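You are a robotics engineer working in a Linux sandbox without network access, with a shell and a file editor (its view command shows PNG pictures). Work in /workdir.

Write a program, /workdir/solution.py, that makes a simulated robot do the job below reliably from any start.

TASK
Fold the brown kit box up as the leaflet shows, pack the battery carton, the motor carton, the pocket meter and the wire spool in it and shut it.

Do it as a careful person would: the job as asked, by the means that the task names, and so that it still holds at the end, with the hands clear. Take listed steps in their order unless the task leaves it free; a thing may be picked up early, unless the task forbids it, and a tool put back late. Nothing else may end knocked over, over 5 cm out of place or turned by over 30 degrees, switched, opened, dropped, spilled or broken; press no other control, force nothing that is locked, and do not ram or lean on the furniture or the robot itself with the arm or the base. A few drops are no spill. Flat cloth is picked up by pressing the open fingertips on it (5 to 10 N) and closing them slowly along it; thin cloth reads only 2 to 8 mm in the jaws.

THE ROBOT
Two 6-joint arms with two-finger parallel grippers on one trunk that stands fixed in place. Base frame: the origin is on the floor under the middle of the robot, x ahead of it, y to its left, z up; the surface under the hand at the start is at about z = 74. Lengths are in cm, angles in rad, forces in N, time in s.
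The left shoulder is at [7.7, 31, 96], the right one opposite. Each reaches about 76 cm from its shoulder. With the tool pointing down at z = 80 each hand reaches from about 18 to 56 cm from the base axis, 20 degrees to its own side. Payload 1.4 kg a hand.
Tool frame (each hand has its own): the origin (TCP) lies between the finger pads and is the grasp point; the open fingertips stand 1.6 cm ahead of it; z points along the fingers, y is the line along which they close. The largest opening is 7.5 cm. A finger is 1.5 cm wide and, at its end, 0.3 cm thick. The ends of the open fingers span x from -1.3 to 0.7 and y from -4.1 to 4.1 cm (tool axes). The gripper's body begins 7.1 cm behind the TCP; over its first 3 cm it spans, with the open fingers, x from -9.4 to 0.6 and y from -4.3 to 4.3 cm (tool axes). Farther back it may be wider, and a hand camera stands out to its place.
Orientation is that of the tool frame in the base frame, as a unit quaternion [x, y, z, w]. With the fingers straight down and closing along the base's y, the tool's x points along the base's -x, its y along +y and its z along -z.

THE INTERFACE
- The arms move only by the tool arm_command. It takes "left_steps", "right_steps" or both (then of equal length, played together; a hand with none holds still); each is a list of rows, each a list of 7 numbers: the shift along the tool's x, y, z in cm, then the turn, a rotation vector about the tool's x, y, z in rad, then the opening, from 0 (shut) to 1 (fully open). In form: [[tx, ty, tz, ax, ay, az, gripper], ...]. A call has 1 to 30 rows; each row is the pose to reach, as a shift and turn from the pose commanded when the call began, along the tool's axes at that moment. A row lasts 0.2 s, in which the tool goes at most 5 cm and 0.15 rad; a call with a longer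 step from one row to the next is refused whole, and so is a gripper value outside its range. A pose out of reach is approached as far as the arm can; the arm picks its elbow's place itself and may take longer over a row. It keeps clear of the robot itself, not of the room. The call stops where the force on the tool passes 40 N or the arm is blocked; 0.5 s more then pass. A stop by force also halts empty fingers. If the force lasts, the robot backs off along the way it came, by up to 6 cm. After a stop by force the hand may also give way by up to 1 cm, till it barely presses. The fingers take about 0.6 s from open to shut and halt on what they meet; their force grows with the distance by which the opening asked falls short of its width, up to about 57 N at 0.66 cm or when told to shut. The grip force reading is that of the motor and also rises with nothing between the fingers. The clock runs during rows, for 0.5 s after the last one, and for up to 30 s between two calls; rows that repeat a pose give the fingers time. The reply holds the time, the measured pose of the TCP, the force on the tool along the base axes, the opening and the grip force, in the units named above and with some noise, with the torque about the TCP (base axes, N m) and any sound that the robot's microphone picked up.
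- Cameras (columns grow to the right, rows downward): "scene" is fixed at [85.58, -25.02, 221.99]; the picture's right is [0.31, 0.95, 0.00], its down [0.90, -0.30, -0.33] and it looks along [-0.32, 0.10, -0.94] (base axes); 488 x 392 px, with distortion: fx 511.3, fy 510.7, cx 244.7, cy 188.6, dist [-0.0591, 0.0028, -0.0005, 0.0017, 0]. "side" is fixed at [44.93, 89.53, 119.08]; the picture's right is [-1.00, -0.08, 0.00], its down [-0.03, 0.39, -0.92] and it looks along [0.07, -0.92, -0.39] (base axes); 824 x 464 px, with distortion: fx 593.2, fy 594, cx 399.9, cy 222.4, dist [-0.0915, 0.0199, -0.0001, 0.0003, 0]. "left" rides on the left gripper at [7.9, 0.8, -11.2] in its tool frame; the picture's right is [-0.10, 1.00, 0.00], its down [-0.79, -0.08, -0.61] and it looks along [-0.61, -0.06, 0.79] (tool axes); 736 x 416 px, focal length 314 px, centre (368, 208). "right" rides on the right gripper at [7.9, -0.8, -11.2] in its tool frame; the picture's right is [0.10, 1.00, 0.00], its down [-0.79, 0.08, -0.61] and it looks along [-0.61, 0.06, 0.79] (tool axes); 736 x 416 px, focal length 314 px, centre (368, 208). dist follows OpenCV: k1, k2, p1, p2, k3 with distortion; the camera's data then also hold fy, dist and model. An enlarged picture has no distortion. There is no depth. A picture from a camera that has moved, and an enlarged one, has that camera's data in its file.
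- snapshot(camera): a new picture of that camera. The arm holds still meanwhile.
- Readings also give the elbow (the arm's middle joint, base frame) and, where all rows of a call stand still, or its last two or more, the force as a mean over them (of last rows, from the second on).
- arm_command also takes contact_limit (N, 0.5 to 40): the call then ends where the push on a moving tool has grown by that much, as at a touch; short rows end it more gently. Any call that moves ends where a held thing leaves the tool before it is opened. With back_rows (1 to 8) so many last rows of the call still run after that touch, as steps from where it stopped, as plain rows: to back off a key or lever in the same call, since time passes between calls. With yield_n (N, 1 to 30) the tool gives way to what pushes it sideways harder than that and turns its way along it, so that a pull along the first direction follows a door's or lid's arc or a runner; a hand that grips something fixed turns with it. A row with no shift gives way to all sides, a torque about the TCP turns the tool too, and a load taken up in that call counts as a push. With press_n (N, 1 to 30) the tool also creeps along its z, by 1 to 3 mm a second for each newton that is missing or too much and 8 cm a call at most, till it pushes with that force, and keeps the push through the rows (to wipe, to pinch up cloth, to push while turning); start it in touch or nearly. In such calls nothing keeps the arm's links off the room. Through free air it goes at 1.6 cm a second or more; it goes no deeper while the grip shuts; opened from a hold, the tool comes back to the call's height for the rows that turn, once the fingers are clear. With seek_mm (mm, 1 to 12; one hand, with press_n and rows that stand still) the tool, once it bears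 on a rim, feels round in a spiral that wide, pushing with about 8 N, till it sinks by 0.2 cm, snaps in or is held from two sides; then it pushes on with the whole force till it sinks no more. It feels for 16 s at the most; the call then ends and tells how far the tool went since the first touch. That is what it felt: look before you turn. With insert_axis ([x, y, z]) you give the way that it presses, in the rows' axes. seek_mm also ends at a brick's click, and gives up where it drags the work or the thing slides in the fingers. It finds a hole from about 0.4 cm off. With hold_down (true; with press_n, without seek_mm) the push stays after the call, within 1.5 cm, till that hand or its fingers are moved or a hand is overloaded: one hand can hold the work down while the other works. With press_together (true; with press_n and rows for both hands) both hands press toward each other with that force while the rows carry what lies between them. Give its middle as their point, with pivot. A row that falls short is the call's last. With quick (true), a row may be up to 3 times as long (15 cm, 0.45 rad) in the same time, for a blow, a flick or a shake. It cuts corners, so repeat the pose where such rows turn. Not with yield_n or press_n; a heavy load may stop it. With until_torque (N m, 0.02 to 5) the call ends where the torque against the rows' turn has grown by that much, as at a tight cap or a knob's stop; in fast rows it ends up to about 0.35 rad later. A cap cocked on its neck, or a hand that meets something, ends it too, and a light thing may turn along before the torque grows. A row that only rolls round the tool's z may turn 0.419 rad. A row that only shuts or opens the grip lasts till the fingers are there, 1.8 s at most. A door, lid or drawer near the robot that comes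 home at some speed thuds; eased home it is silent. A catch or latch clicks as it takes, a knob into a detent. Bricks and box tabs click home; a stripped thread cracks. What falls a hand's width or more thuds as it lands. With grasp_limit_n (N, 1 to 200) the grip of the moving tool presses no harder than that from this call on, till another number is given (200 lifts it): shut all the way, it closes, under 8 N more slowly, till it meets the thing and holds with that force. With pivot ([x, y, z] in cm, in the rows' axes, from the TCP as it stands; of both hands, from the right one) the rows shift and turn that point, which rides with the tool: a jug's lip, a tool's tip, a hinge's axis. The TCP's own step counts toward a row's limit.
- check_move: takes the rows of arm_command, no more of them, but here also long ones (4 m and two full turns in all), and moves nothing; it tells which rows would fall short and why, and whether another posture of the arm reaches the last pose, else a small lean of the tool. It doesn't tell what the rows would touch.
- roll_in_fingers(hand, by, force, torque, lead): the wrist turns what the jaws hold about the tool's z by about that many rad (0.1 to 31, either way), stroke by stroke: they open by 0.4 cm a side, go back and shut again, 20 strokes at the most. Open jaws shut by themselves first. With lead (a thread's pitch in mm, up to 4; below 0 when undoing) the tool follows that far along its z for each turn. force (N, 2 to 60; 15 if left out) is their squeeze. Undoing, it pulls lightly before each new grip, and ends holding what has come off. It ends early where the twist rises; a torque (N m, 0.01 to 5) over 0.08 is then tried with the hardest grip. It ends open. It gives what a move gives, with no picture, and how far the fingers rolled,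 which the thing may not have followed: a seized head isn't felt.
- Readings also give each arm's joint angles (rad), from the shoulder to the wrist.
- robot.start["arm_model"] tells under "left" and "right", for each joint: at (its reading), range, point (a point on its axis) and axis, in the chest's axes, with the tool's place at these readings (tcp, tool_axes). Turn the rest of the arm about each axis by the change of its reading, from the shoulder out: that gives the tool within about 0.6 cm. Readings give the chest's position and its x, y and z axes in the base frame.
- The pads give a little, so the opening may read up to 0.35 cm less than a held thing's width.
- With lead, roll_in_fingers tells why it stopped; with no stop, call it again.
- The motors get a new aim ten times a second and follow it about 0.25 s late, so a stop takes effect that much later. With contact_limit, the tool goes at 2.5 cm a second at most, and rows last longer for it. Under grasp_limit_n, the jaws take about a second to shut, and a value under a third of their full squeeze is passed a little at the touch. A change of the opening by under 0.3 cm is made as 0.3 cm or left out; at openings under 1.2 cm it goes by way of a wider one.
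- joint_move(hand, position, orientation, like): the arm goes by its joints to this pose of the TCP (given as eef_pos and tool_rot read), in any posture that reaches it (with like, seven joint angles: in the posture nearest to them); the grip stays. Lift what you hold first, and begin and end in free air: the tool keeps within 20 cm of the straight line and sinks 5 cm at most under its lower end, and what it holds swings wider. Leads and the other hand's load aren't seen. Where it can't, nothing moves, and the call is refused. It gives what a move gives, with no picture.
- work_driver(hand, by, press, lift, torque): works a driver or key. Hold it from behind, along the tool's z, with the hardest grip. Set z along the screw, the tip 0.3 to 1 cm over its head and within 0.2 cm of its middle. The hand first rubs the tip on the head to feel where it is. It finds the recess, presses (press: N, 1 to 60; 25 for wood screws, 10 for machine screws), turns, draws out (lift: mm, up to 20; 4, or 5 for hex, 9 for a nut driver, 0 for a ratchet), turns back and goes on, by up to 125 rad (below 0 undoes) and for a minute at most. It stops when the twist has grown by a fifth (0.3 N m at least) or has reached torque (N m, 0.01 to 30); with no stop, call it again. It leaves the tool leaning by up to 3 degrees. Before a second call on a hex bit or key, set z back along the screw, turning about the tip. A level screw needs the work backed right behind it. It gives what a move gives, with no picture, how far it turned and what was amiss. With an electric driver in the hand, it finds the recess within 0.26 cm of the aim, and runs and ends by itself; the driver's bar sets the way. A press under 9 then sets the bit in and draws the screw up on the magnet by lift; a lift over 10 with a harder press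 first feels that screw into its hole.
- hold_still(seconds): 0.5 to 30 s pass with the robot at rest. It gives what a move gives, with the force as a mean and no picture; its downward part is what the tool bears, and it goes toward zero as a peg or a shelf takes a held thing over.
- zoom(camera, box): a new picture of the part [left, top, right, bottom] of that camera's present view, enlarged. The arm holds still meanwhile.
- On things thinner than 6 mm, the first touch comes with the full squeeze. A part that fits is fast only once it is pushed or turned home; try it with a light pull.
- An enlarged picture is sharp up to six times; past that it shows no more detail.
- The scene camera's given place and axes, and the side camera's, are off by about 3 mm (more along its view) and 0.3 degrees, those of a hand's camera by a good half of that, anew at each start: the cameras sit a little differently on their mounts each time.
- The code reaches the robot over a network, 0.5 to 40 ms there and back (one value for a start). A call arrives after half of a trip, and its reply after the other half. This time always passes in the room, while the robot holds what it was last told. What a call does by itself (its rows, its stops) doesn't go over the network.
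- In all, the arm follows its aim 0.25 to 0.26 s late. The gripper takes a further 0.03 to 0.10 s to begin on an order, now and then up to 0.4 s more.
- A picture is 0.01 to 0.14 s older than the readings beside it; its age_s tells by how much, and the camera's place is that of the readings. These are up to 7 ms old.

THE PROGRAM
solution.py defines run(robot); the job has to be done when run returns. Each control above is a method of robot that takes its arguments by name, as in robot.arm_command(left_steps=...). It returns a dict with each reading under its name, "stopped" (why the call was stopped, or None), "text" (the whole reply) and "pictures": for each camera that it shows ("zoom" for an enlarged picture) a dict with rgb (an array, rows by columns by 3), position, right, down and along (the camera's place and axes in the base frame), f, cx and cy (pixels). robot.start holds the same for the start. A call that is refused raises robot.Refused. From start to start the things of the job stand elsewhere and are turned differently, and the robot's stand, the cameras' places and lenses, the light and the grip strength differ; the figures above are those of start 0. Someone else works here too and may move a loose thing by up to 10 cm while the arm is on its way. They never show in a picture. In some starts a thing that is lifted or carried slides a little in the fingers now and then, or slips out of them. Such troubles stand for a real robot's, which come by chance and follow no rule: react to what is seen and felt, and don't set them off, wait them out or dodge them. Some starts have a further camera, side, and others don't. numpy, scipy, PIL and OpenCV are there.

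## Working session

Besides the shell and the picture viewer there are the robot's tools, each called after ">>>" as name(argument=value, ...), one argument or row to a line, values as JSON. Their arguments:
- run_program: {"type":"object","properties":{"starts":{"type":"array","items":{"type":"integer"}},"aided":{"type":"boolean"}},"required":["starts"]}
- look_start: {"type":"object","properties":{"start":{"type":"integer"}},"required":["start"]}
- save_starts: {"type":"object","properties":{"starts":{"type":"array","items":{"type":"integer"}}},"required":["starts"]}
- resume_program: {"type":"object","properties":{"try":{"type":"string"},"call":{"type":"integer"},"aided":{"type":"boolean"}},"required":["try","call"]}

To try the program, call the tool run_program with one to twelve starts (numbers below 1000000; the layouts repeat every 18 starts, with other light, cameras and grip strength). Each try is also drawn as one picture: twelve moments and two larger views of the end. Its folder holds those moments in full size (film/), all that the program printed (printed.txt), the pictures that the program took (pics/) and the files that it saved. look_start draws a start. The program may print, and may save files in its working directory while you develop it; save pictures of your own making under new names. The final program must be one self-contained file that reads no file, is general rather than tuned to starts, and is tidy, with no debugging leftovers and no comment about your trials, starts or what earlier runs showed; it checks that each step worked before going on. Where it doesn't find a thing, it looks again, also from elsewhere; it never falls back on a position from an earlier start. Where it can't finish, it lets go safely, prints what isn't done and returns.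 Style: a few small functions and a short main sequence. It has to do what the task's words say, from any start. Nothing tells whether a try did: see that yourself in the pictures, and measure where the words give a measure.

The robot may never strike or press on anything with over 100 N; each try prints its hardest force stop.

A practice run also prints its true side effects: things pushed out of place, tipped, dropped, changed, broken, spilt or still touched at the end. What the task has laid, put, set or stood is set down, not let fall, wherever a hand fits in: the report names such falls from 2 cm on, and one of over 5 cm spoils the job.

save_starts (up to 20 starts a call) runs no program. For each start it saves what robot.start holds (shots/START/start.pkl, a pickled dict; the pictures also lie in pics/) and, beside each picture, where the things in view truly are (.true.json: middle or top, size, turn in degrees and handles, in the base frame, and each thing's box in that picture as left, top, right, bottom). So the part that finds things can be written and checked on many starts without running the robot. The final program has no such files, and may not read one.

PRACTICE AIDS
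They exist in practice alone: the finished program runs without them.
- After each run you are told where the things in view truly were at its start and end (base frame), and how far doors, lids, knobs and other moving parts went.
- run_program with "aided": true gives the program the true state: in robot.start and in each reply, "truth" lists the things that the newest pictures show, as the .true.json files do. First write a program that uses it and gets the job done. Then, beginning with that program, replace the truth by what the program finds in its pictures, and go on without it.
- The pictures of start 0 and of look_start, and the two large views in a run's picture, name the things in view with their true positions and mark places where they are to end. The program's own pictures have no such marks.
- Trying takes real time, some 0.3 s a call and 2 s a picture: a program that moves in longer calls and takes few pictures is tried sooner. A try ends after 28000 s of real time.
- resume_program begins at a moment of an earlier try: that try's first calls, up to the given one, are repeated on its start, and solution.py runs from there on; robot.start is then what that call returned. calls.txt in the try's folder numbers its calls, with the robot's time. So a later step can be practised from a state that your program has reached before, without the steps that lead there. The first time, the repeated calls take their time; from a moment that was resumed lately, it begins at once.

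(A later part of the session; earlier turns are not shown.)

```bash
cd /workdir && cat src/b_see.py src/c_cal.py
```

```text
# ---------------------------------------------------------------- cameras

def project(camera, points):
    d = np.asarray(points) - camera['position']
    depth = np.maximum(d @ camera['along'], 1e-3)
    x, y = d @ camera['right'] / depth, d @ camera['down'] / depth
    if 'dist' in camera:
        k1, k2, p1, p2, k3 = camera['dist']
        r2 = np.minimum(x * x + y * y, 2)
        k = 1 + k1 * r2 + k2 * r2 ** 2 + k3 * r2 ** 3
        x, y = x * k + 2 * p1 * x * y + p2 * (r2 + 2 * x * x), y * k + p1 * (r2 + 2 * y * y) + 2 * p2 * x * y
    return np.stack([camera['cx'] + camera['f'] * x, camera['cy'] + camera.get('fy', camera['f']) * y], -1)


def moved_camera(camera, R, shift):
    return {**camera, 'position': R @ camera['position'] + shift, **{k: R @ camera[k] for k in ('right', 'down', 'along')}}


def hand_camera(arm, q, picture):
    """The picture, with its camera where it truly was."""
    (p0, R0), (p, R), mount = arm.nominal(q)[:2], arm.actual(q)[:2], arm.errors[3]
    Q = R @ turn(mount[:3], 0.2) @ R0.T
    return moved_camera(picture, Q, p + R @ (R0.T @ (picture['position'] - p0) + 0.2 * mount[3:]) - Q @ picture['position'])


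def sample(image, pixels):
    """The image's values at the pixels, NaN outside it."""
    flat = pixels.astype(np.float32).reshape(-1, pixels.shape[-2], 2)
    values = cv2.remap(image, flat, None, cv2.INTER_LINEAR, borderValue=(np.nan,) * 4)
    return values.reshape(pixels.shape[:-1] + image.shape[2:])


def table_grid(centre, radius, step, z=0):
    ticks = np.arange(-round(radius / step), round(radius / step) + 1) * step
    x, y = np.meshgrid(centre[0] + ticks, centre[1] + ticks)
    return np.stack([x, y, 0 * x + TABLE_Z + z], -1)


def smoothed(picture):
    return cv2.GaussianBlur(picture['rgb'].astype(np.float32), (0, 0), 0.8)


# ---------------------------------------------------------------- finding the card by its outline

HALF_BLANK = [(3.02, 19.27), (3.2, 19.58), (6.33, 19.58), (6.5, 19.27), (8.08, 19.27), (8.38, 14.08), (8.77, 14.08),
              (8.96, 14.82), (12.23, 14.82), (13.24, 12.88), (13.24, 8.92), (13.44, 8.92), (13.44, -8.92),
              (13.24, -8.92), (13.24, -12.38), (12.23, -14.35), (8.96, -14.35), (8.27, -14.04), (8.27, -14.62),
              (8.9, -14.75), (10.0, -15.4), (10.75, -16.3), (12.2, -18.98), (12.2, -29.06), (8.27, -30.58),
              (8.27, -31.3), (7.67, -31.3), (6.54, -35.25)]
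BLANK = np.array(HALF_BLANK + [(-x, y) for x, y in HALF_BLANK[::-1]])


def outline(corners, height, keep=lambda x, y: True):
    """Rows of (point, direction, outward normal) along a clockwise outline."""
    rows = []
    for a, b in zip(corners, np.roll(corners, -1, 0)):
        d = (b - a) / length(b - a)
        if length(b - a) > 1.2:
            rows += [((*a + t * d, height), (*d, 0), (-d[1], d[0], 0))
                     for t in np.arange(0.4, length(b - a) - 0.3, 0.4) if keep(*a + t * d)]
    return np.array(rows)


FLAT = outline(BLANK, 0.28, lambda x, y: not (7.5 < abs(x) < 9.5 and 13.5 < abs(y) < 15.5))
ENDS = outline(BLANK, 0.28, lambda x, y: y < -15 or y > 15.5)
FLAP = outline(BLANK, 0.28, lambda x, y: y < -31)
RIM = np.array([(-8.79, 9.29), (8.79, 9.29), (8.79, -9.35), (-8.79, -9.35)])
TRAY = outline(RIM, 5.0, lambda x, y: y > -8)
BACK = outline(RIM, 5.0, lambda x, y: y < -9.3)


def placed(edges, frame, camera):
    """The outline in the base frame; of a face that is turned to the camera, it is the foot that shows."""
    edges = edges @ frame.R.T
    edges[:, 0] += frame.origin
    facing = ((camera['position'] - edges[:, 0]) * edges[:, 2]).sum(1) > 0
    edges[facing, 0, 2] = TABLE_Z
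    return edges


def brownness(picture):
    rgb = smoothed(picture)
    return np.where(rgb[..., 0] > 35, (rgb[..., 0] - rgb[..., 2]) / (rgb[..., 0] + rgb[..., 2] + 20), np.nan)


def search_outline(picture, edges, guess, radius, yaws):
    """The frame, to about 0.5 cm, at which the outline best follows the picture's brown edges."""
    step, reach = 0.5, 76
    grid = table_grid(guess.origin, radius + reach * step, step)
    brown = sample(brownness(picture), project(picture, grid))
    slope = np.nan_to_num(np.stack(np.gradient(brown)[::-1], -1))
    slope = cv2.GaussianBlur(slope / np.maximum(1, length(slope) / 0.06)[..., None], (0, 0), 1.3)
    best = -np.inf, guess
    for yaw in guess.yaw + yaws:
        points, _, normals = placed(edges, Frame(guess.x, guess.y, yaw), picture).transpose(1, 0, 2)
        rays = points - picture['position']
        cells = ((points + rays * (TABLE_Z - points[:, 2:]) / rays[:, 2:] - guess.origin) / step).round().astype(int)
        pattern = np.zeros((2 * reach + 1, 2 * reach + 1, 2), np.float32)
        np.add.at(pattern, (cells[:, 1] + reach, cells[:, 0] + reach), -normals[:, :2])
        _, score, _, (i, j) = cv2.minMaxLoc(cv2.matchTemplate(slope, pattern, cv2.TM_CCORR))
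        if score > best[0]:
            best = score, Frame(*grid[j + reach, i + reach, :2], yaw)
    return best[1]


def find_edges(brown, camera, edges, span):
    """Pixels within `span` of the outline where brown ends, the normals there, and which were found."""
    points, along, outward = edges.transpose(1, 0, 2)
    pixels = project(camera, points)
    normals = (project(camera, points + 0.05 * along) - pixels)[:, ::-1] * (1, -1)
    normals *= np.sign(((project(camera, points + 0.05 * outward) - pixels) * normals).sum(1))[:, None]
    normals /= length(normals)[:, None] + 1e-12
    ticks = np.arange(-span - 4, span + 4.1, 0.5)
    profile = sample(brown, pixels[:, None] + ticks[:, None] * normals[:, None])
    drop = np.nan_to_num(profile[:, 4:-12] - profile[:, 12:-4])
    row, near = np.arange(len(pixels))[:, None], drop.argmax(1)[:, None] + np.arange(4, 13)
    weight = np.nan_to_num(profile[row, near - 1] - profile[row, near + 1]).clip(0) ** 2
    offset = (weight * ticks[near]).sum(1) / (weight.sum(1) + 1e-9)
    return pixels + offset[:, None] * normals, normals, drop.max(1) > 0.08


def fit_outline(picture, model, size, spans):
    """Fit `model`, which maps `size` numbers of about unit spread to a camera and an outline.

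    Returns the numbers, the share of the outline that was seen, and the (points, pixels, normals) of it.
    """
    brown, x = brownness(picture), np.zeros(size)
    for span in spans:
        pixels, normals, found = find_edges(brown, *model(x), span)

        def misses(x):
            camera, edges = model(x)
            return np.r_[((project(camera, edges[:, 0]) - pixels) * normals).sum(1)[found], x * span / 10]
        x = least_squares(misses, x, loss='cauchy', f_scale=span / 5, x_scale=1.0, diff_step=None).x
    found[found] = abs(misses(x)[:-size]) < 1.2
    return x, found.mean(), (model(x)[1][found, 0], pixels[found], normals[found])


def fit_frame(picture, edges, guess, radius=14, yaws=np.arange(-30, 31, 2)):
    """The frame of the outline in a picture, and the share of the outline that was seen."""
    rough = search_outline(picture, edges, guess, radius, yaws)
    x, share, _ = fit_outline(picture, lambda x: (picture, placed(edges, rough.shifted(*x), picture)), 3, (8, 4, 3))
    return rough.shifted(*x), share


def find_box(bot, edges):
    """Look for the box from above, and if that fails with either hand; it becomes the present frame."""
    middle = edges[:, 0].mean(0)
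    for source in ('scene', 'wide', 'right', 'left'):
        if source == 'scene':
            picture = bot.scene_picture(bot.box.world(middle), length(edges[:, 0] - middle).max() + 3)
        elif source == 'wide':
            bot.park()
            picture = bot.scene_picture(bot.box.world(middle), 45)
        else:
            picture = look_down(bot, source, bot.box.world(middle), 30)
            bot.park(source)
        frame, share = fit_frame(picture, edges, bot.box)
        if share > 0.45:
            bot.frame = bot.box = frame
            return frame
    raise Trouble('the box is not to be seen')


def look_down(bot, hand, spot, distance):
    """A picture of a spot on the table, from as steeply above as the hand's camera gets."""
    arm, frame, bot.frame = bot.arms[hand], bot.frame, TABLE
    heading = bearing(*(spot - arm.points[0])[1::-1])
    for lean in (10, 0, -10, -20, -30):
        R = rz(heading) @ ry(lean) @ DOWN
        goal = Goal(spot - TABLE.origin - R @ (np.array([-0.4, 0, 0.92]) * distance), R, OPEN, point=(7.9, 0, -11.2))
        if bot.reaches(hand, goal):
            break
    bot.rise(hand, 8)
    bot.swing(hand, goal.about(np.array(TIP)), 5)
    bot.frame = frame
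    return bot.hand_picture(hand)


# ---------------------------------------------------------------- calibration against the flat blank

def camera_model(picture, frame, degrees, cm):
    """For fit_outline: the blank lies still and the camera turns and shifts."""
    edges = placed(FLAT, frame, picture)

    def model(x):
        R = turn(x[:3], degrees)
        return moved_camera(picture, R, picture['position'] - R @ picture['position'] + x[3:] * cm), edges
    return model


def find_blank(bot):
    """Find the flat blank, wherever it lies, and correct the scene camera's pose by its known size."""
    bot.box, _ = fit_frame(bot.scene_picture(TABLE.world((42, -15, 0)), 60), FLAT, Frame(42, -10, 0), 32, np.arange(-60, 61, 2))
    find_box(bot, FLAT)
    bot.scene_error = np.eye(3), np.zeros(3)
    picture = bot.scene_picture(bot.box.world((0, -8, 0)), 31)
    x, _, _ = fit_outline(picture, camera_model(picture, bot.box, 0.1, 0.2), 6, (4, 3))
    R = turn(x[:3], 0.1)
    bot.scene_error = R, picture['position'] - R @ picture['position'] + x[3:] * 0.2


def in_free_air(hull, far):
    """Clear of the table and what lies on it, of the robot's front, and of what stands beyond x = far."""
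    x, height = hull[:, 0], hull[:, 2] - TABLE_Z
    return height.min() > 6 and ((x > 21) | (height > 20)).all() and (x < far + 0.4 * height).all()


def viewpoints(bot, hand, count):
    """Varied poses over the working area from which the hand's camera sees much of the blank."""
    arm, random, start = bot.arms[hand], np.random.default_rng(1), bot.robot.start
    points = bot.box.world(FLAT[:, 0])
    far, side = max(points[:, 0].max(), 47), 1 if hand == 'left' else -1
    height, width = start['pictures'][hand]['rgb'].shape[:2]
    for _ in range(6000):
        R = turn([*random.uniform(-0.8, 0.8, 2), 0]) @ rz(random.uniform(-110, 110) - 30 * side) @ DOWN
        goal = Goal(random.uniform((26, side * 12 - 26, TABLE_Z + 7), (50, side * 12 + 20, TABLE_Z + 18)), R, OPEN)
        Q = R @ arm.tool.T
        camera = moved_camera(start['pictures'][hand], Q, goal.p - R @ TIP - Q @ arm.tcp)
        pixels = project(camera, points)
        seen = (pixels > 10).all(1) & (pixels < (width - 10, 0.7 * height)).all(1)
        seen &= length(points - camera['position']) < 2.2 * (camera['position'][2] - TABLE_Z)
        q = arm.posture(goal, 0.12) if seen.mean() > 0.45 else None
        if q is not None and all(in_free_air(arm.hull(s), far) for s in np.linspace(arm.q, q, 8)[1:]):
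            yield goal.by(0, 0, -TABLE_Z)
            count -= 1
            if not count:
                return


def fit_arm(arm, views):
    def misses(errors):
        arm.errors = errors.reshape(4, 6)
        each = [((project(hand_camera(arm, q, picture), points) - pixels) * normals).sum(1)
                for q, picture, (points, pixels, normals) in views]
        return np.concatenate([*each, errors * np.repeat((0.4, 1.2, 1.0, 1.2), 6)])
    arm.errors = least_squares(misses, arm.errors.ravel(), loss='soft_l1', f_scale=1.5, ftol=1e-4).x.reshape(4, 6)


def calibrate_arm(bot, hand):
    """The motors' readings are degrees off: learn where the hand truly is from its camera's views of the blank."""
    arm, views, bot.frame = bot.arms[hand], [], TABLE
    for goal in viewpoints(bot, hand, 16):
        bot.swing(hand, goal)
        bot.wait(0.7)
        q, raw = bot.joints(hand), bot.robot.snapshot(camera=hand)['pictures'][hand]
        picture = hand_camera(arm, q, raw)
        if len(views) < 3:
            seen = search_outline(picture, FLAT, bot.box, 7, np.arange(-12, 13, 2))
            R = bot.box.R @ seen.R.T
            picture = moved_camera(picture, R, bot.box.origin - R @ seen.origin)
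        _, share, edges = fit_outline(picture, camera_model(picture, bot.box, 3, 1.5), 6, (16, 8, 4, 3))
        if share > 0.3:
            views.append((q, raw, edges))
            if len(views) in (1, 2, 3, 5, 8):
                fit_arm(arm, views)
    bot.park(hand)
    if len(views) < 8:
        raise Trouble(f'the {hand} camera does not see the blank')
    fit_arm(arm, views)


def calibrate(bot):
    """Park both hands, find the blank and calibrate each arm; again if the blank was moved meanwhile."""
    for hand, arm in bot.arms.items():
        place = TABLE.world(PARK[hand]) - DOWN @ TIP
        bot.reading = bot.robot.joint_move(hand=hand, position=place.tolist(), orientation=[0, 1, 0, 0])
        arm.goal = Goal(place, DOWN, OPEN, point=(0, 0, 0))
        arm.q = arm.sent = arm.solve(arm.goal, bot.joints(hand))
    find_blank(bot)
    for hand in bot.arms:
        for _ in range(3):
            before = bot.box
            try:
                calibrate_arm(bot, hand)
            except Trouble:
                bot.park(hand)
            else:
                if find_box(bot, FLAT).near(before, 0.15, 0.3):
                    break
            find_box(bot, FLAT)
        else:
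            raise Trouble(f'the {hand} arm could not be calibrated')
```

```bash
cd /workdir && cat src/d_items.py
```

```text
# ---------------------------------------------------------------- finding the things to pack

SIZES = {'battery carton': (5.9, 5.2, 1.6), 'motor carton': (5.5, 3.2, 2.2),
         'pocket meter': (6.2, 3.4, 2.0), 'wire spool': (4.2, 4.2, 2.1)}
HUES = {'battery carton': 277, 'motor carton': 222, 'pocket meter': 0, 'wire spool': 130}
CARD_HUE = 32
RING = np.array([(cos(a), sin(a)) for a in range(0, 360, 10)])
CELL = 0.125
ROBOT_FRONT = 19.0
TILTS = (0, -10, 10, -20, 20, -28, 28, -35, 35, -41, 41, -46, -50)
FINGER = [(0.7, 0.3, 1.8), (-1.3, 0.3, 1.8), (0.7, 1.4, -2.2), (-3.5, 1.4, -2.2)]     # its outer side, from its pad


@dataclass
class Item:
    name: str
    size: tuple
    frame: Frame

    def round(self):
        return self.name == 'wire spool' and self.size[0] == self.size[1]

    def corners(self):
        base = RING if self.round() else [(1, 1), (-1, 1), (-1, -1), (1, -1)]
        return self.frame.world([(x / 2, y / 2, z) for x, y in base for z in (0, 1)] * np.array(self.size))

    def distance(self, points):
        """From the item's footprint, seen from above."""
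        return length((abs(self.frame.local(points)[..., :2]) - np.array(self.size[:2]) / 2).clip(0))


def top_view(picture, centre, radius):
    """The table seen from above: its points, colours relative to the bare table, and their slopes."""
    grid = table_grid(centre, radius, CELL, 1)
    view = sample(smoothed(picture), project(picture, grid)) + 15
    seen = ~np.isnan(view[..., 0])
    if seen.mean() < 0.05:
        raise Trouble('the place is out of the picture')
    light = view[seen & (view.sum(-1) >= np.median(view[seen].sum(-1)))]
    grey = light[light[:, 2] / light[:, 0] >= np.median(light[:, 2] / light[:, 0])]
    view /= np.median(grey, 0)
    slopes = np.nan_to_num(np.gradient(np.log(view), axis=(1, 0)))
    return grid, cv2.cvtColor(np.nan_to_num(view), cv2.COLOR_RGB2HSV), slopes


def has_hue(hsv, hue):
    return (abs((hsv[..., 0] - hue + 180) % 360 - 180) < 24) & (hsv[..., 1] > 0.09) & (hsv[..., 2] > 0.15)


def silhouette(item, eye, z):
    """Points round the item as seen from `eye` against the level z, and the outward bearing at each."""
    rays = item.corners() - eye
    hull = cv2.convexHull((eye + rays * (z - eye[2]) / rays[:, 2:])[:, :2].astype(np.float32))[:, 0]
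    sides = np.roll(hull, -1, 0) - hull
    ends = np.cumsum(length(sides))
    way = np.linspace(0, ends[-1], 60, endpoint=False)
    k = np.searchsorted(ends, way)
    return hull[k] + sides[k] * (1 - (ends[k] - way) / length(sides[k]))[:, None], bearing(-sides[k, 0], sides[k, 1])


def match_items(grid, hsv, slopes, coloured, eye):
    """(score, item) of each kind of item near the middle of a patch: an edge all round it, and bare table beyond."""
    middle = len(grid) // 2
    busy = np.maximum(coloured, np.tanh(np.hypot(*slopes).max(-1) / 0.08))
    scores = []
    for c, s in RING:
        edge = (abs(c * slopes[0] + s * slopes[1]) - abs(c * slopes[1] - s * slopes[0])).max(-1)
        scores.append(np.tanh(edge.clip(0) / 0.04) - np.roll(busy, (-round(4.5 * s), -round(4.5 * c)), (0, 1)))
    windows = np.lib.stride_tricks.sliding_window_view(np.array(scores), (33, 33), (1, 2))
    for name, (a, b, c) in SIZES.items():
        best = -np.inf, None
        for size, unusual in (((a, b, c), 0), ((a, c, b), 0.15)):
            for yaw in range(0, 180, 4):
                points, out = silhouette(Item(name, size, Frame(*grid[middle, middle, :2], yaw)), eye, grid[0, 0, 2])
                i, j = (((points - grid[0, 0, :2]) / CELL).round().astype(int) - 16).clip(0, windows.shape[1] - 1).T
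                total = windows[(out / 10).round().astype(int) % 36, j, i].mean(0) - unusual
                if total.max() > best[0]:
                    j, i = np.array(np.unravel_index(total.argmax(), total.shape)) + middle - 16
                    best = total.max(), Item(name, size, Frame(*grid[j, i, :2], yaw))
        score, item = best
        inside = hsv[item.distance(grid) == 0]
        shares = {other: min(has_hue(inside, hue).mean(), 0.25) for other, hue in HUES.items()}
        if hsv[item.distance(grid) < 0.6, 2].all() and has_hue(inside, CARD_HUE).mean() < 0.6:
            yield score + shares.pop(name) - max(shares.values()), item


def spot_items(picture, centre, radius):
    """The items in a picture, by name: told by their shape and, unless glare hides it, by their colour."""
    half, matches, found = 64, [], {}
    grid, hsv, slopes = top_view(picture, centre, radius + half * CELL)
    masks = np.array([has_hue(hsv, hue) for hue in HUES.values()] + [hsv[..., 2] > 1.2], np.float32)
    peaks = {(round(radius / CELL),) * 2}
    for mask in masks if radius else ():
        heat = cv2.GaussianBlur(mask, (0, 0), 1.4 / CELL)[half:-half, half:-half]
        tops = np.argwhere((heat > 0.1) & (heat == cv2.dilate(heat, np.ones((31, 31)))))
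        peaks.update(sorted(map(tuple, tops), key=lambda top: -heat[top])[:3])
    for j, i in peaks:
        patch = np.s_[..., j:j + 2 * half + 1, i:i + 2 * half + 1]
        matches += match_items(grid[patch[1:]], hsv[patch[1:]], slopes[(*patch, slice(None))], masks[:-1][patch].max(0),
                               picture['position'])
    for score, item in sorted(matches, key=lambda match: -match[0]):
        if score > 0.45 and item.name not in found and all(o.distance(item.frame.origin) > 0.5 for o in found.values()):
            found[item.name] = item
    return found


def find_items(bot, names):
    """Look for the items from above, then more widely, then with the left hand's camera."""
    bot.park()
    bot.frame = TABLE
    missing, middle = set(names), TABLE.world((46, 18, 0))
    for spot, radius in ((None, 28), (None, 45), ((32, 12), 20), ((52, 0), 20), ((55, 28), 20), ((30, 38), 20)):
        centre = middle if spot is None else TABLE.world((*spot, 0))
        picture = bot.scene_picture(centre, radius) if spot is None else look_down(bot, 'left', centre, 32)
        found = spot_items(picture, centre, radius)
        bot.items.update({name: found[name] for name in found if spot is None or name in missing})
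        missing -= set(found)
        if not missing:
            return
    raise Trouble(f'the {" and the ".join(sorted(missing))} could not be found')


def bare_table(bot):
    """A function that gives, for points of the table, how far it is bare all round them (the items apart)."""
    centre = TABLE.world((42, 0, 0))
    grid, hsv, slopes = top_view(bot.scene_picture(centre, 44), centre, 50)
    steep = np.hypot(*cv2.GaussianBlur(np.concatenate(slopes), (0, 0), 2).reshape(slopes.shape)).max(-1)
    taken = (steep > 0.015) | (hsv[..., 1] > 0.2) | (hsv[..., 2] < 0.45)
    for item in bot.items.values():
        taken &= item.distance(grid) > 4
    room = cv2.distanceTransform((~taken).astype(np.uint8), cv2.DIST_L2, 5) * CELL
    return lambda points: np.nan_to_num(sample(room, (np.atleast_2d(points)[:, :2] - grid[0, 0, :2]) / CELL))


# ---------------------------------------------------------------- moving the things to pack

def item_grip(place, tilt, gap, height=0):
    """The jaws round an item that lies at `place`, closing along that frame's y."""
    return Goal((place.x, place.y, 1.15 + height), place.R @ ry(tilt) @ DOWN, gap, point=(0, 0, 1))


def fits(bot, item, grip, height):
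    """Can the left hand come down to this grip from that height, clear of the table, the walls and the other items?"""
    hull = np.r_[HULL[:2] * (1, (grip.gap + 1) / 8, 1), HULL[2:]]
    hull = TABLE.world(grip.p + (hull - grip.point) @ grip.R.T)
    low, room = hull[:, 2] < TABLE_Z + 3.3, np.where(np.arange(len(hull)) < 2, 0.7, 3.5)
    if bot.walls_up:
        fingers = [(x, side * (grip.gap / 2 + y), z) for x, y, z in FINGER for side in (1, -1)]
        out = abs(bot.box.local(TABLE.world(grip.p + (fingers - grip.point) @ grip.R.T))[:, :2]).max(1)
        if out.max() > 8.3 and out.min() < 9.6:
            return False
    return (hull[2:, 2].min() > TABLE_Z + 0.9 and hull[2:, 0].min() > ROBOT_FRONT
            and all((other.distance(hull) > room)[low].all() for other in bot.items.values() if other.name != item.name)
            and bot.reaches('left', grip, grip.by(0, 0, height), elbow=0.75 if -grip.R[2, 2] > cos(48) else 0.45))


def lies_free(bot, item):
    return all(min(*other.distance(item.corners()), *item.distance(other.corners()), other.distance(item.frame.origin)) > 0.5
               for other in bot.items.values() if other.name != item.name)


def plan_move(bot, item, places, steepest, height):
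    """The most upright and narrow grip that suits both the item and a free one of the places: (from, to, tilt, width)."""
    sides = [(turn, item.size[0]) for turn in range(0, 360, 20)] if item.round() else [
        (0, item.size[1]), (180, item.size[1]), (90, item.size[0]), (270, item.size[0])]
    grips = [(tilt, *side) for tilt in TILTS if abs(tilt) <= steepest for side in sides]
    for tilt, turn, width in sorted(grips, key=lambda g: abs(g[0]) + 9 * g[2] - cos(item.frame.yaw + g[1] + 20)):
        start = item.frame.shifted(0, 0, turn)
        if fits(bot, item, item_grip(start, tilt, min(OPEN, width + 2.4)), 5):
            for end in places:
                if (lies_free(bot, replace(item, frame=end.shifted(0, 0, -turn)))
                        and fits(bot, item, item_grip(end, tilt, width + 1.2), height)):
                    return start, end, tilt, width
    return None


def move_one(bot, names, places, steepest, height):
    """Move the first of the items that can go to one of the places; failing that, one to a handier spot of bare table."""
    for name in names:
        if plan_move(bot, bot.items[name], places, steepest, height):
            return move_item(bot, name, places, steepest, height)
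    room = bare_table(bot)
    spots = [Frame(x, y, yaw) for x in (44, 49, 39, 53, 31) for y in (24, 29, 19, 14, 9) for yaw in (0, -25, 25)]
    for name in names:
        bare = [spot for spot in spots if room(spot.origin) > 4.5 and bot.items[name].distance(spot.origin) > 3]
        if plan_move(bot, bot.items[name], bare, 50, height):
            return move_item(bot, name, bare, 50, height)
    raise Trouble(f'there is no way to move the {" or the ".join(names)}')


def move_item(bot, name, places, steepest, height):
    """Pick an item up, looking at it again from close by, and set it down at one of the places."""
    for _ in range(4):
        item = bot.items[name]
        plan = plan_move(bot, item, places, steepest, height)
        if plan is None:
            raise Trouble(f'there is no way to move the {name}')
        start, end, tilt, width = plan
        wide = item_grip(start, tilt, min(OPEN, width + 2.4))
        bot.hop('left', wide.but(p=wide.p - 4 * wide.R[:, 2] + 2.5 * Z, gap=OPEN), 7.5)
        seen = spot_items(bot.hand_picture('left'), item.frame.origin, 0).get(name)
        if seen is None:
            find_items(bot, [name])
            continue
        bot.items[name] = seen
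        if length(seen.frame.origin - item.frame.origin) < 1.5:
            break
    else:
        raise Trouble(f'the {name} does not lie still')
    start, end, tilt, width = plan_move(bot, seen, places, steepest, height) or plan
    grasp(bot, name, item_grip(start, tilt, min(OPEN, width + 2.4)), width)
    carry(bot, name, item_grip(end, tilt, 0), width, height)
    bot.items[name] = Item(name, seen.size, end.shifted(0, 0, seen.frame.yaw - start.yaw))


def grasp(bot, name, wide, width):
    bot.hop('left', wide.by(0, 0, 2.8), 3.9)
    bot.settle('left')
    bot.move('left', wide.but(F=-1.2 * Z), speed=5)
    if bot.where('left')[2] > wide.p[2] + 0.9:
        raise Trouble(f'a finger came down on the {name}')
    bot.take('left', wide.but(gap=0), f'the {name}', (width - 0.7, width + 0.4), grip=22, hold=6)


def carry(bot, name, end, width, height):
    """Carry the held item low over the table, at `height` only over the box's wall, and set it down."""
    def go(goals, speed):
        bot.move('left', goals, speed=speed)
        bot.check('left', f'the {name}', (width - 1, OPEN))
    here = bot.goal('left').by(0, 0, 3)
    go(here, 6)
    if height > 3:
        way = np.linspace(here.p, end.p + 3 * Z, 40)
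        outside = way[abs(bot.box.local(TABLE.world(way))[:, :2]).max(1) > 15]
        edge = end.but(p=outside[-1]) if len(outside) else here
        go([edge, edge.by(0, 0, height - 3)], 12)
    go(end.by(0, 0, height), 12)
    go([end.by(0, 0, 0.6), end.by(0, 0, 0.3 * (height > 3), F=-2 * Z)], 6)
    bot.move('left', bot.goal('left').but(gap=width + 1.2, F=-Z), hold=2)
    bot.move('left', end.by(0, 0, max(height, 4), gap=width + 1.2), speed=8)
```

```bash
cd /workdir && cat src/e_fold.py
```

```text
# ---------------------------------------------------------------- making room

def choose_workplace(bot):
    """Where the box is folded, clear of what stands behind it; for the near side farther out, off the table's edge."""
    def roomiest(least, most, yaws, beyond):
        def crowding(place):
            points = place.world([(x, y, 0) for y in range(-30, 21, 2) for x in range(10, 15 if y < -14 else beyond + 1)])
            blank = (abs(bot.box.local(points)[:, :2] - (0, -8)) < (15.5, 29.5)).all(1)
            return (room(points)[~blank] < 0.3).sum() - (place.x + place.yaw / 4) / 3
        least = np.clip(bot.box.x - 3, least, most)
        return min((Frame(x, -8, yaw) for x in np.linspace(least, most, 6) for yaw in yaws), key=crowding)
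    find_items(bot, SIZES)
    room = bare_table(bot)
    bot.workplace, bot.outpost = roomiest(35, 39.5, (0,), 18), roomiest(37, 42, (0, -6, -12), 15)


def in_the_way(bot, item, shelf):
    """Does the item lie where the folding needs room, across the shelf places, or too far off for an upright grip?"""
    x, y, _ = bot.workplace.local(item.corners()).T
    square = item.round() or abs(sin(2 * item.frame.yaw)) < 0.4
    if square and y.min() > 34 and any(length(place.origin - item.frame.origin) < 1.9 for place in shelf):
        return False
    return (((abs(x) < 19) & (y < 34)).any() or any(item.distance(place.origin) < 4 for place in shelf)
            or not plan_move(bot, item, [bot.workplace.shifted(0, 8)], 20, 7))


def clear_table(bot):
    """Line up what is in the way to the left of the workplace, the nearest thing first."""
    shelf = [Frame(x, bot.workplace.y + 38, 0) for x in (55, 48, 41, 34)]
    for _ in range(12):
        find_items(bot, SIZES)
        todo = [item for item in bot.items.values() if in_the_way(bot, item, shelf)]
        if not todo:
            return
        todo.sort(key=lambda item: length(item.frame.origin - bot.arms['left'].points[0]))
        move_one(bot, [item.name for item in todo], [place.shifted(x, 0) for x in (0, 1, -1) for place in shelf], 50, 3)
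    raise Trouble('the table could not be cleared')


def look(bot, edges):
    bot.park()
    return find_box(bot, edges)


def slide_box(bot, shift, yaw=0):
    """Shift and turn the box with two fingertips on its floor."""
    start = Goal((-3, -4, 0.3), DOWN, OPEN)
    end = start.moved(rz(yaw), shift)
    pull = 3 * (end.p - start.p) / length(end.p - start.p) - 8 * Z
    bot.hop('right', start.by(0, 0, 1), 6.5)
    bot.move('right', [start.but(F=-8 * Z), start.but(F=pull), end.but(F=pull)], speed=4, spin=10, hold=1)
    bot.move('right', end.but(p=(*bot.where('right')[:2], 0.3), F=-2 * Z))


def keep_at(bot, place):
    """Find the box, and slide it back if it has left that place."""
    for _ in range(4):
        box = look(bot, ENDS)
        if box.near(place, 1.8, 7):
            return
        slide_box(bot, box.local(place.origin), place.yaw - box.yaw)
    raise Trouble('the box could not be slid back to its place')


def bring_within_reach(bot):
    """Slide the blank toward the workplace till its far side can be folded."""
    for _ in range(8):
        box = look(bot, FLAT)
        beyond = box.world([(x, y, 0) for x in (16, 18) for y in range(-14, 7, 2)])
        shift = box.local(bot.workplace.origin)
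        if far_side(bot) and (length(shift) < 1.5 or (bare_table(bot)(beyond) > 0.3).all()):
            return
        slide_box(bot, shift * min(1.15, 10 / length(shift)))
    raise Trouble('the blank could not be slid within reach')


# ---------------------------------------------------------------- the side walls

LEANING = {'left': rx(-33) @ rz(-90) @ DOWN, 'right': rx(33) @ rz(90) @ DOWN}      # closing along x


@dataclass
class Astride:
    """The right hand astride a side wall: one fingertip on the crease, the other under the wall's edge."""
    sx: int             # 1 for the far wall, -1 for the near one
    y: float
    yaw: float
    lean: float         # along the crease, for each degree of rolling

    def __call__(self, roll, span, press, moment=0, gap=None, inset=0, tilt=None):
        tilt = 5 + self.lean * max(0, roll - 10) if tilt is None else tilt
        axis, upright = -self.sx * Y, rz(self.yaw) @ DOWN
        return Goal((self.sx * (8.85 - inset), self.y, 0.28), turn(axis, roll) @ upright @ ry(-tilt),
                    span if gap is None else gap, press * (np.clip(roll / 200, 0, 0.15) * X - Z), moment * axis,
                    (0.4, -self.sx * upright[0, 1] * span / 2, 1.8))


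def far_side(bot):
    """A way to take the far side wall where the blank lies, or None."""
    for jaws in (Astride(1, y, yaw, 0.1) for y in (-4, -6) for yaw in (90, -90)):
        if bot.reaches('right', jaws(-3, 7, 0, inset=1.3), jaws(0, 3, 0).by(0, 0, 6), jaws(45, 4, 0), margin=0.1, elbow=0.8):
            return jaws
    return None


def pinch_side(bot, jaws, roll, grip):
    """Pinch a side wall that lies about flat between its crease and its edge, and roll it up."""
    h, width = 'right', 4.5
    bot.move(h, jaws(-2, 7, 0, inset=1.3).by(0, 0, 0.8))
    bot.move(h, [jaws(-2, 7, 2, -7, inset=1.3), jaws(-2, 7, 16, -56, inset=1.3)], speed=4)
    bot.move(h, [jaws(-2.5, span, 16, -8 * span, inset=span / 2 - 2.2) for span in np.linspace(6.6, 4.6, 6)], hold=1, grip=30)
    bot.move(h, [jaws(-2.5, width, 26, -35), jaws(-2.5, width, 26, -25, 3.5)], hold=3, grip=grip)
    span = bot.move(h, [jaws(9, width, 26, 18, 3.5), jaws(20, width, 24, 28, 3.5)], spin=14)
    if span > 4 and roll > 20:
        span = bot.move(h, jaws(roll, width, 20, 40, 3.5), spin=23)
    if span > 4:
        bot.wait(3)
    bot.move(h, [jaws(roll, span, 10), jaws(roll, 5.4, 8), jaws(0, 5.4, 8)])
    return span > 4


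def raise_side(bot, jaws):
    """Card springs back, so a side wall comes up stroke by stroke, till the jaws shut on it upright."""
    h = 'right'
    bot.hop(h, jaws(8, 7, 0, inset=1.3).by(0, 0, 1.5), 7)
    bot.settle(h, 0.5)
    for roll, grips in ((20, (12, 15, 10)), (35, (17, 14))):
        if not any(pinch_side(bot, jaws, roll, grip) for grip in grips):
            break
    for _ in range(4):
        span = bot.move(h, [jaws(0, 5.4, 22), jaws(0, 4, 22, 0, 0)], hold=6, grip=20)
        if span < 2.9:
            break
        span = bot.move(h, [jaws(25, span, 18, 20, 0), jaws(45, span, 14, 25, 0)], spin=23)
        bot.wait(3)
        bot.move(h, [jaws(45, span, 10), jaws(45, 5.4, 8), jaws(0, 5.4, 8)])
    tilt = 5 + 25 * jaws.lean
    bot.move(h, [jaws(0, span, 10, 0, span + 1), jaws(0, span + 1, 10, tilt=tilt)])
    bot.take(h, [jaws(0, span + 1, 16, tilt=tilt), jaws(0, 0.3, 16, 30, 0, tilt=tilt)], 'a side wall')
    bot.move(h, jaws(35, 0.3, 12, 50, 0, tilt=tilt), spin=23)
    bot.wait(3)
    bot.move(h, jaws(0, 0.3, 8, 15, 0, tilt=tilt))


def carry_by_side(bot, jaws, place):
    """Set the blank square at a place by the side wall that is in the jaws, and let go of it."""
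    held = jaws(-3, 0.3, 0, 0, 0, tilt=5 + 25 * jaws.lean).by(0, 0, 0.3)
    bot.move('right', held)
    bot.frame = bot.box = place
    bot.move('right', held, speed=8, spin=15)
    bot.settle('right')
    bot.move('right', [held.by(0, 0, -0.2), held.but(gap=2.5), held.by(0, 0, 5.5, gap=3)])


def fold_far_side(bot):
    bring_within_reach(bot)
    jaws = far_side(bot)
    raise_side(bot, jaws)
    carry_by_side(bot, jaws, bot.outpost)


def fold_near_side(bot):
    keep_at(bot, bot.outpost)
    jaws = Astride(-1, 6, 90, 0.85)
    raise_side(bot, jaws)
    carry_by_side(bot, jaws, bot.workplace)


def crease_near_side(bot):
    """Push the near side over onto the floor, so that it springs back to upright."""
    def over(angle, share=1.0, gap=1.6):
        angles, c, s = (90, 110, 130, 140, 148, 157), -cos(angle), sin(angle)
        x = min(4.8 * c + 0.14 * s - 1.6, (2.9 * c - 0.14) / s)
        z = 2.9 if angle < 128 else min(2.9, (x * s + 0.14) / c)
        F = np.interp(angle, angles, (1.5, 3.5, 5, 7, 7, 7)) * X - np.interp(angle, angles, (0, 0.5, 2, 10, 17, 23)) * Z
        return Goal((x - 7.85, -3.5, z + 0.14), LEANING['right'], gap, share * F, point=(0.3, 0, 1.8))
    hold = Goal((3.5, 4, 0.3), rx(-40) @ rz(-90) @ DOWN, 3.75, point=(0.4, 0, 1.8))
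    keep_at(bot, bot.workplace)
    bot.hop('right', over(90, 0, 4).by(-1.3, 0, 0), 6.5)
    bot.hop('left', hold.by(0, 0, 1))
    bot.move('left', [hold.but(F=-2 * Z), hold.but(F=-16 * Z)], speed=4)
    for angles in ((90, 100, 110, 120, 130), (140,), (148,), (157,)):
        bot.move('right', [over(angle) for angle in angles], speed=4)
    if bot.where('right')[2] < 0.9:
        raise Trouble('the finger slid off the near side')
    bot.wait(3.5)
    bot.move('right', [over(140, 0.5, 2), over(120, 0.3, 3), over(95, 0, 3), over(95, 0, 3).by(0, 0, 3.5)], speed=5)
    bot.move('left', [hold, hold.by(0, 3, 8)])


# ---------------------------------------------------------------- the ears

def fold_ear(bot, sx, sy):
    """One hand holds the side wall while the other sweeps its ear round, well past square, and then feels for it."""
    hand, top = ('left', 138) if sy > 0 else ('right', 150)
    holder = opposite(hand)
    hold = Goal((sx * 8.7, -sy * 4.5, 0.3), ry(sx * 3) @ LEANING[holder], 4.5, point=(0.4, 0, 1.8))

    def sweep(angle, off=0.7, force=2):
        ear, back = np.array([-sx * sin(angle), sy * cos(angle), 0]), np.array([sx * cos(angle), sy * sin(angle), 0])
        return Goal((sx * 8.8, sy * 8.8, 2.4) + 4.2 * ear + off * back, LEANING[hand], 0, -force * back)
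    keep_at(bot, bot.workplace)
    bot.hop(holder, hold.by(sx * 0.6, 0, 0.6), 6.5)
    bot.take(holder, [hold.but(gap=0), hold.but(gap=0, F=-10 * Z)], 'a side wall', hold=2, speed=3)
    bot.hop(hand, sweep(-30, 2, 0), 6.5)
    bot.move(hand, [sweep(angle) for angle in np.linspace(-27, top, 19)], speed=6)
    bot.wait(3)
    bot.move(hand, [sweep(angle, 1, 0) for angle in np.linspace(top - 20, 72, 4)] + [sweep(68, 1.2, 0).by(0, 0, 4.5)], speed=8)
    bot.move(holder, hold.but(gap=0), hold=1)
    bot.move(holder, [hold.by(0, 0, 0.3), hold.by(sx * 0.5, 0, 6)])
    bot.park(holder)
    folded = Goal((sx * 5.5, sy * 8.8, 3), ry(-12 - sx * 12) @ DOWN, 4.5)
    bot.hop(hand, folded, 7)
    bot.take(hand, folded.but(gap=0), 'the folded ear')
    bot.move(hand, [folded, folded.above(7)])


def fold_ears(bot):
    for sy in (-1, 1):
        for sx in (1, -1):
            attempt(bot, fold_ear, sx, sy)


# ---------------------------------------------------------------- the front wall

FRONT_HINGE = np.array([0, 9.15, 0.14])
FRONT_WALL = (0.6, 1.2)         # its least and greatest thickness when it is doubled


def up(angle):
    """The direction that rises from y by that angle."""
    return np.array([0, cos(angle), sin(angle)])


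def on_front(wall, top, inner, way, off=0.14):
    """The point `way` along the inner wall, for these angles of the wall and of the two strips beyond it."""
    return FRONT_HINGE + 4.82 * up(wall) + 0.69 * up(wall + top) + way * up(wall + inner) + off * up(wall + inner - 90)


def front_jaws(tip, rise, gap, F=0 * X, moment=0):
    """The left hand at the front wall, with its outer fingertip at `tip` and its fingers rising outward."""
    return Goal(tip + X, rx(rise - 90) @ DOWN, gap, F, moment * X, (0.1, gap / 2, 1.8))


def get_under_front(bot):
    """Tip the blank up by its near wall and slide the left hand's fingers under its front end."""
    def tipped(angle):
        return wall.by(-12.2, 0, 0, gap=0).moved(ry(angle), 12.2 * X)
    wall = Goal((-8.75, 2, 2.3), ry(-3) @ LEANING['right'], 3, point=(0.2, 0, 1.8))
    under = front_jaws(np.array([0, 17.6, 0.3]), 32, 0)
    bot.hop('left', under.by(0, 5, 0.8))
    bot.hop('right', wall, 7)
    bot.take('right', wall.but(gap=0), 'the near wall', grip=25)
    bot.move('right', tipped(11), speed=5, hold=1)
    bot.check('right', 'the near wall')
    bot.move('left', [under.by(0, 3, 0.3), under.but(F=-Z)], speed=5)
    bot.check('right', 'the near wall')
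    bot.move('right', tipped(2), speed=4)
    bot.move('right', tipped(2).but(gap=3), hold=1)


def hold_far_side(bot):
    """One finger of the right hand holds the floor down, the other keeps the far wall upright."""
    R = ry(1.5) @ rx(43) @ rz(90) @ DOWN

    def hold(gap, press):
        return Goal((3.7, 0, 0.3), R, gap, -press * Z, point=(0.4, -np.sign(R[0, 1]) * gap / 2, 1.8))
    bot.hop('right', hold(OPEN, 0).by(0, 0, 1))
    bot.move('right', [hold(OPEN, 2), hold(OPEN, 10)], speed=4)
    bot.move('right', [hold(gap, 10) for gap in (7, 6.5, 6, 5.5, 4.8)] + [hold(4.8, 18)], speed=1.5, hold=2, grip=12)
    return hold(4.8, 18)


def roll_front_over(bot, hold):
    """Raise the front wall with the lower finger, then bend the inner wall over the ears with the upper one."""
    def raising(angle):
        gap, inner = np.interp(angle, (20, 80), (0, 5.8)), np.interp(angle, (0, 15), (0, 10))
        F = np.interp(angle, (0, 10), (1, 4)) * up(angle + inner + 90)
        return front_jaws(on_front(angle, inner / 2, inner, 2.4, 0.2) - gap * up(122), 32, gap, F, np.cross(gap * up(122), F)[0])

    def bending(inner):
        lead, tip = on_front(90, min(inner - 10, 95), inner, 3.3), np.array([0, 9.33, 4.3])
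        tip[2] = min(tip[2], lead[2])
        rise = bearing(*(lead - tip)[:0:-1]) % 360 - 90
        F, z = 9 * up(inner + 180), 4.3 if rise < 89 else 4.8
        back = max(0, (36 - np.cross(lead - FRONT_HINGE, F)[0]) / (z - 0.14))
        return front_jaws(tip, rise, length(lead - tip), F - back * Y, np.cross(lead - tip, F)[0] + back * (z - tip[2]))

    def lowering(z, gap, press, moment):
        return front_jaws(np.array([0, 9.4, z]), 90, gap, -press * Z - 2 * Y, moment + press * gap / 2)
    stages = [[raising(angle + more) for more in (-20, -10, 0)] for angle in (30, 60, 90)]
    stages += [[bending(inner - 10), bending(inner)] for inner in range(35, 136, 20)]
    stages += [[lowering(2, 3.6, 12, 12)], [lowering(1, 3.9, 18, 12)] + [lowering(0.3, 3.9, 18, 12)] * 3,
               [lowering(0.3, 3, 6, 8), lowering(0.4, 2.3, 2, 4)]]
    for goals in stages:
        bot.move('left', goals, hold.but(F=hold.F - goals[-1].F[1] / 2 * Y), speed=4, spin=23)
    bot.take('left', lowering(0.45, 1, 0, 0).but(gap=0), 'the doubled front wall', FRONT_WALL, hold=4)


def lock_front(bot):
    """Rock the pads up the doubled wall and push down, so that they click its tabs into the floor; then press it home."""
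    held = bot.goal('left').but(p=bot.where('left'))
    bot.move('left', held, hold=3, grip=8)
    for _ in range(3):
        bot.move('left', [held.but(R=ry(angle) @ held.R, F=4 * Z) for angle in (-20, 2, -20, 2, -20, 2, 0)])
        bot.move('left', held.but(F=-24 * Z), hold=3)
        if bot.heard.count('click') >= 2:
            break
    bot.move('left', held)
    astride = Goal((1, bot.where('left', TIP)[1], 1), DOWN, 3.75)
    top = Goal(astride.p + (-1, -0.2, 4.1), rz(35) @ DOWN)
    bot.move('left', [astride, astride.by(0, 0, 5.8), top.by(0, 0, 1.6)], hold=2, grip=200)
    bot.settle('left')
    bot.move('left', top.but(F=-2 * Z), speed=3)
    bot.move('left', top.but(F=-24 * Z), hold=3)
    bot.move('left', [top, top.by(0, 0, 3)], bot.goal('right').slack(gap=OPEN))
    if bot.heard.count('click') < 2:
        raise Trouble('the tabs did not click')
    bot.walls_up = True


def fold_front(bot):
    keep_at(bot, bot.workplace)
    get_under_front(bot)
    roll_front_over(bot, hold_far_side(bot))
    lock_front(bot)
```

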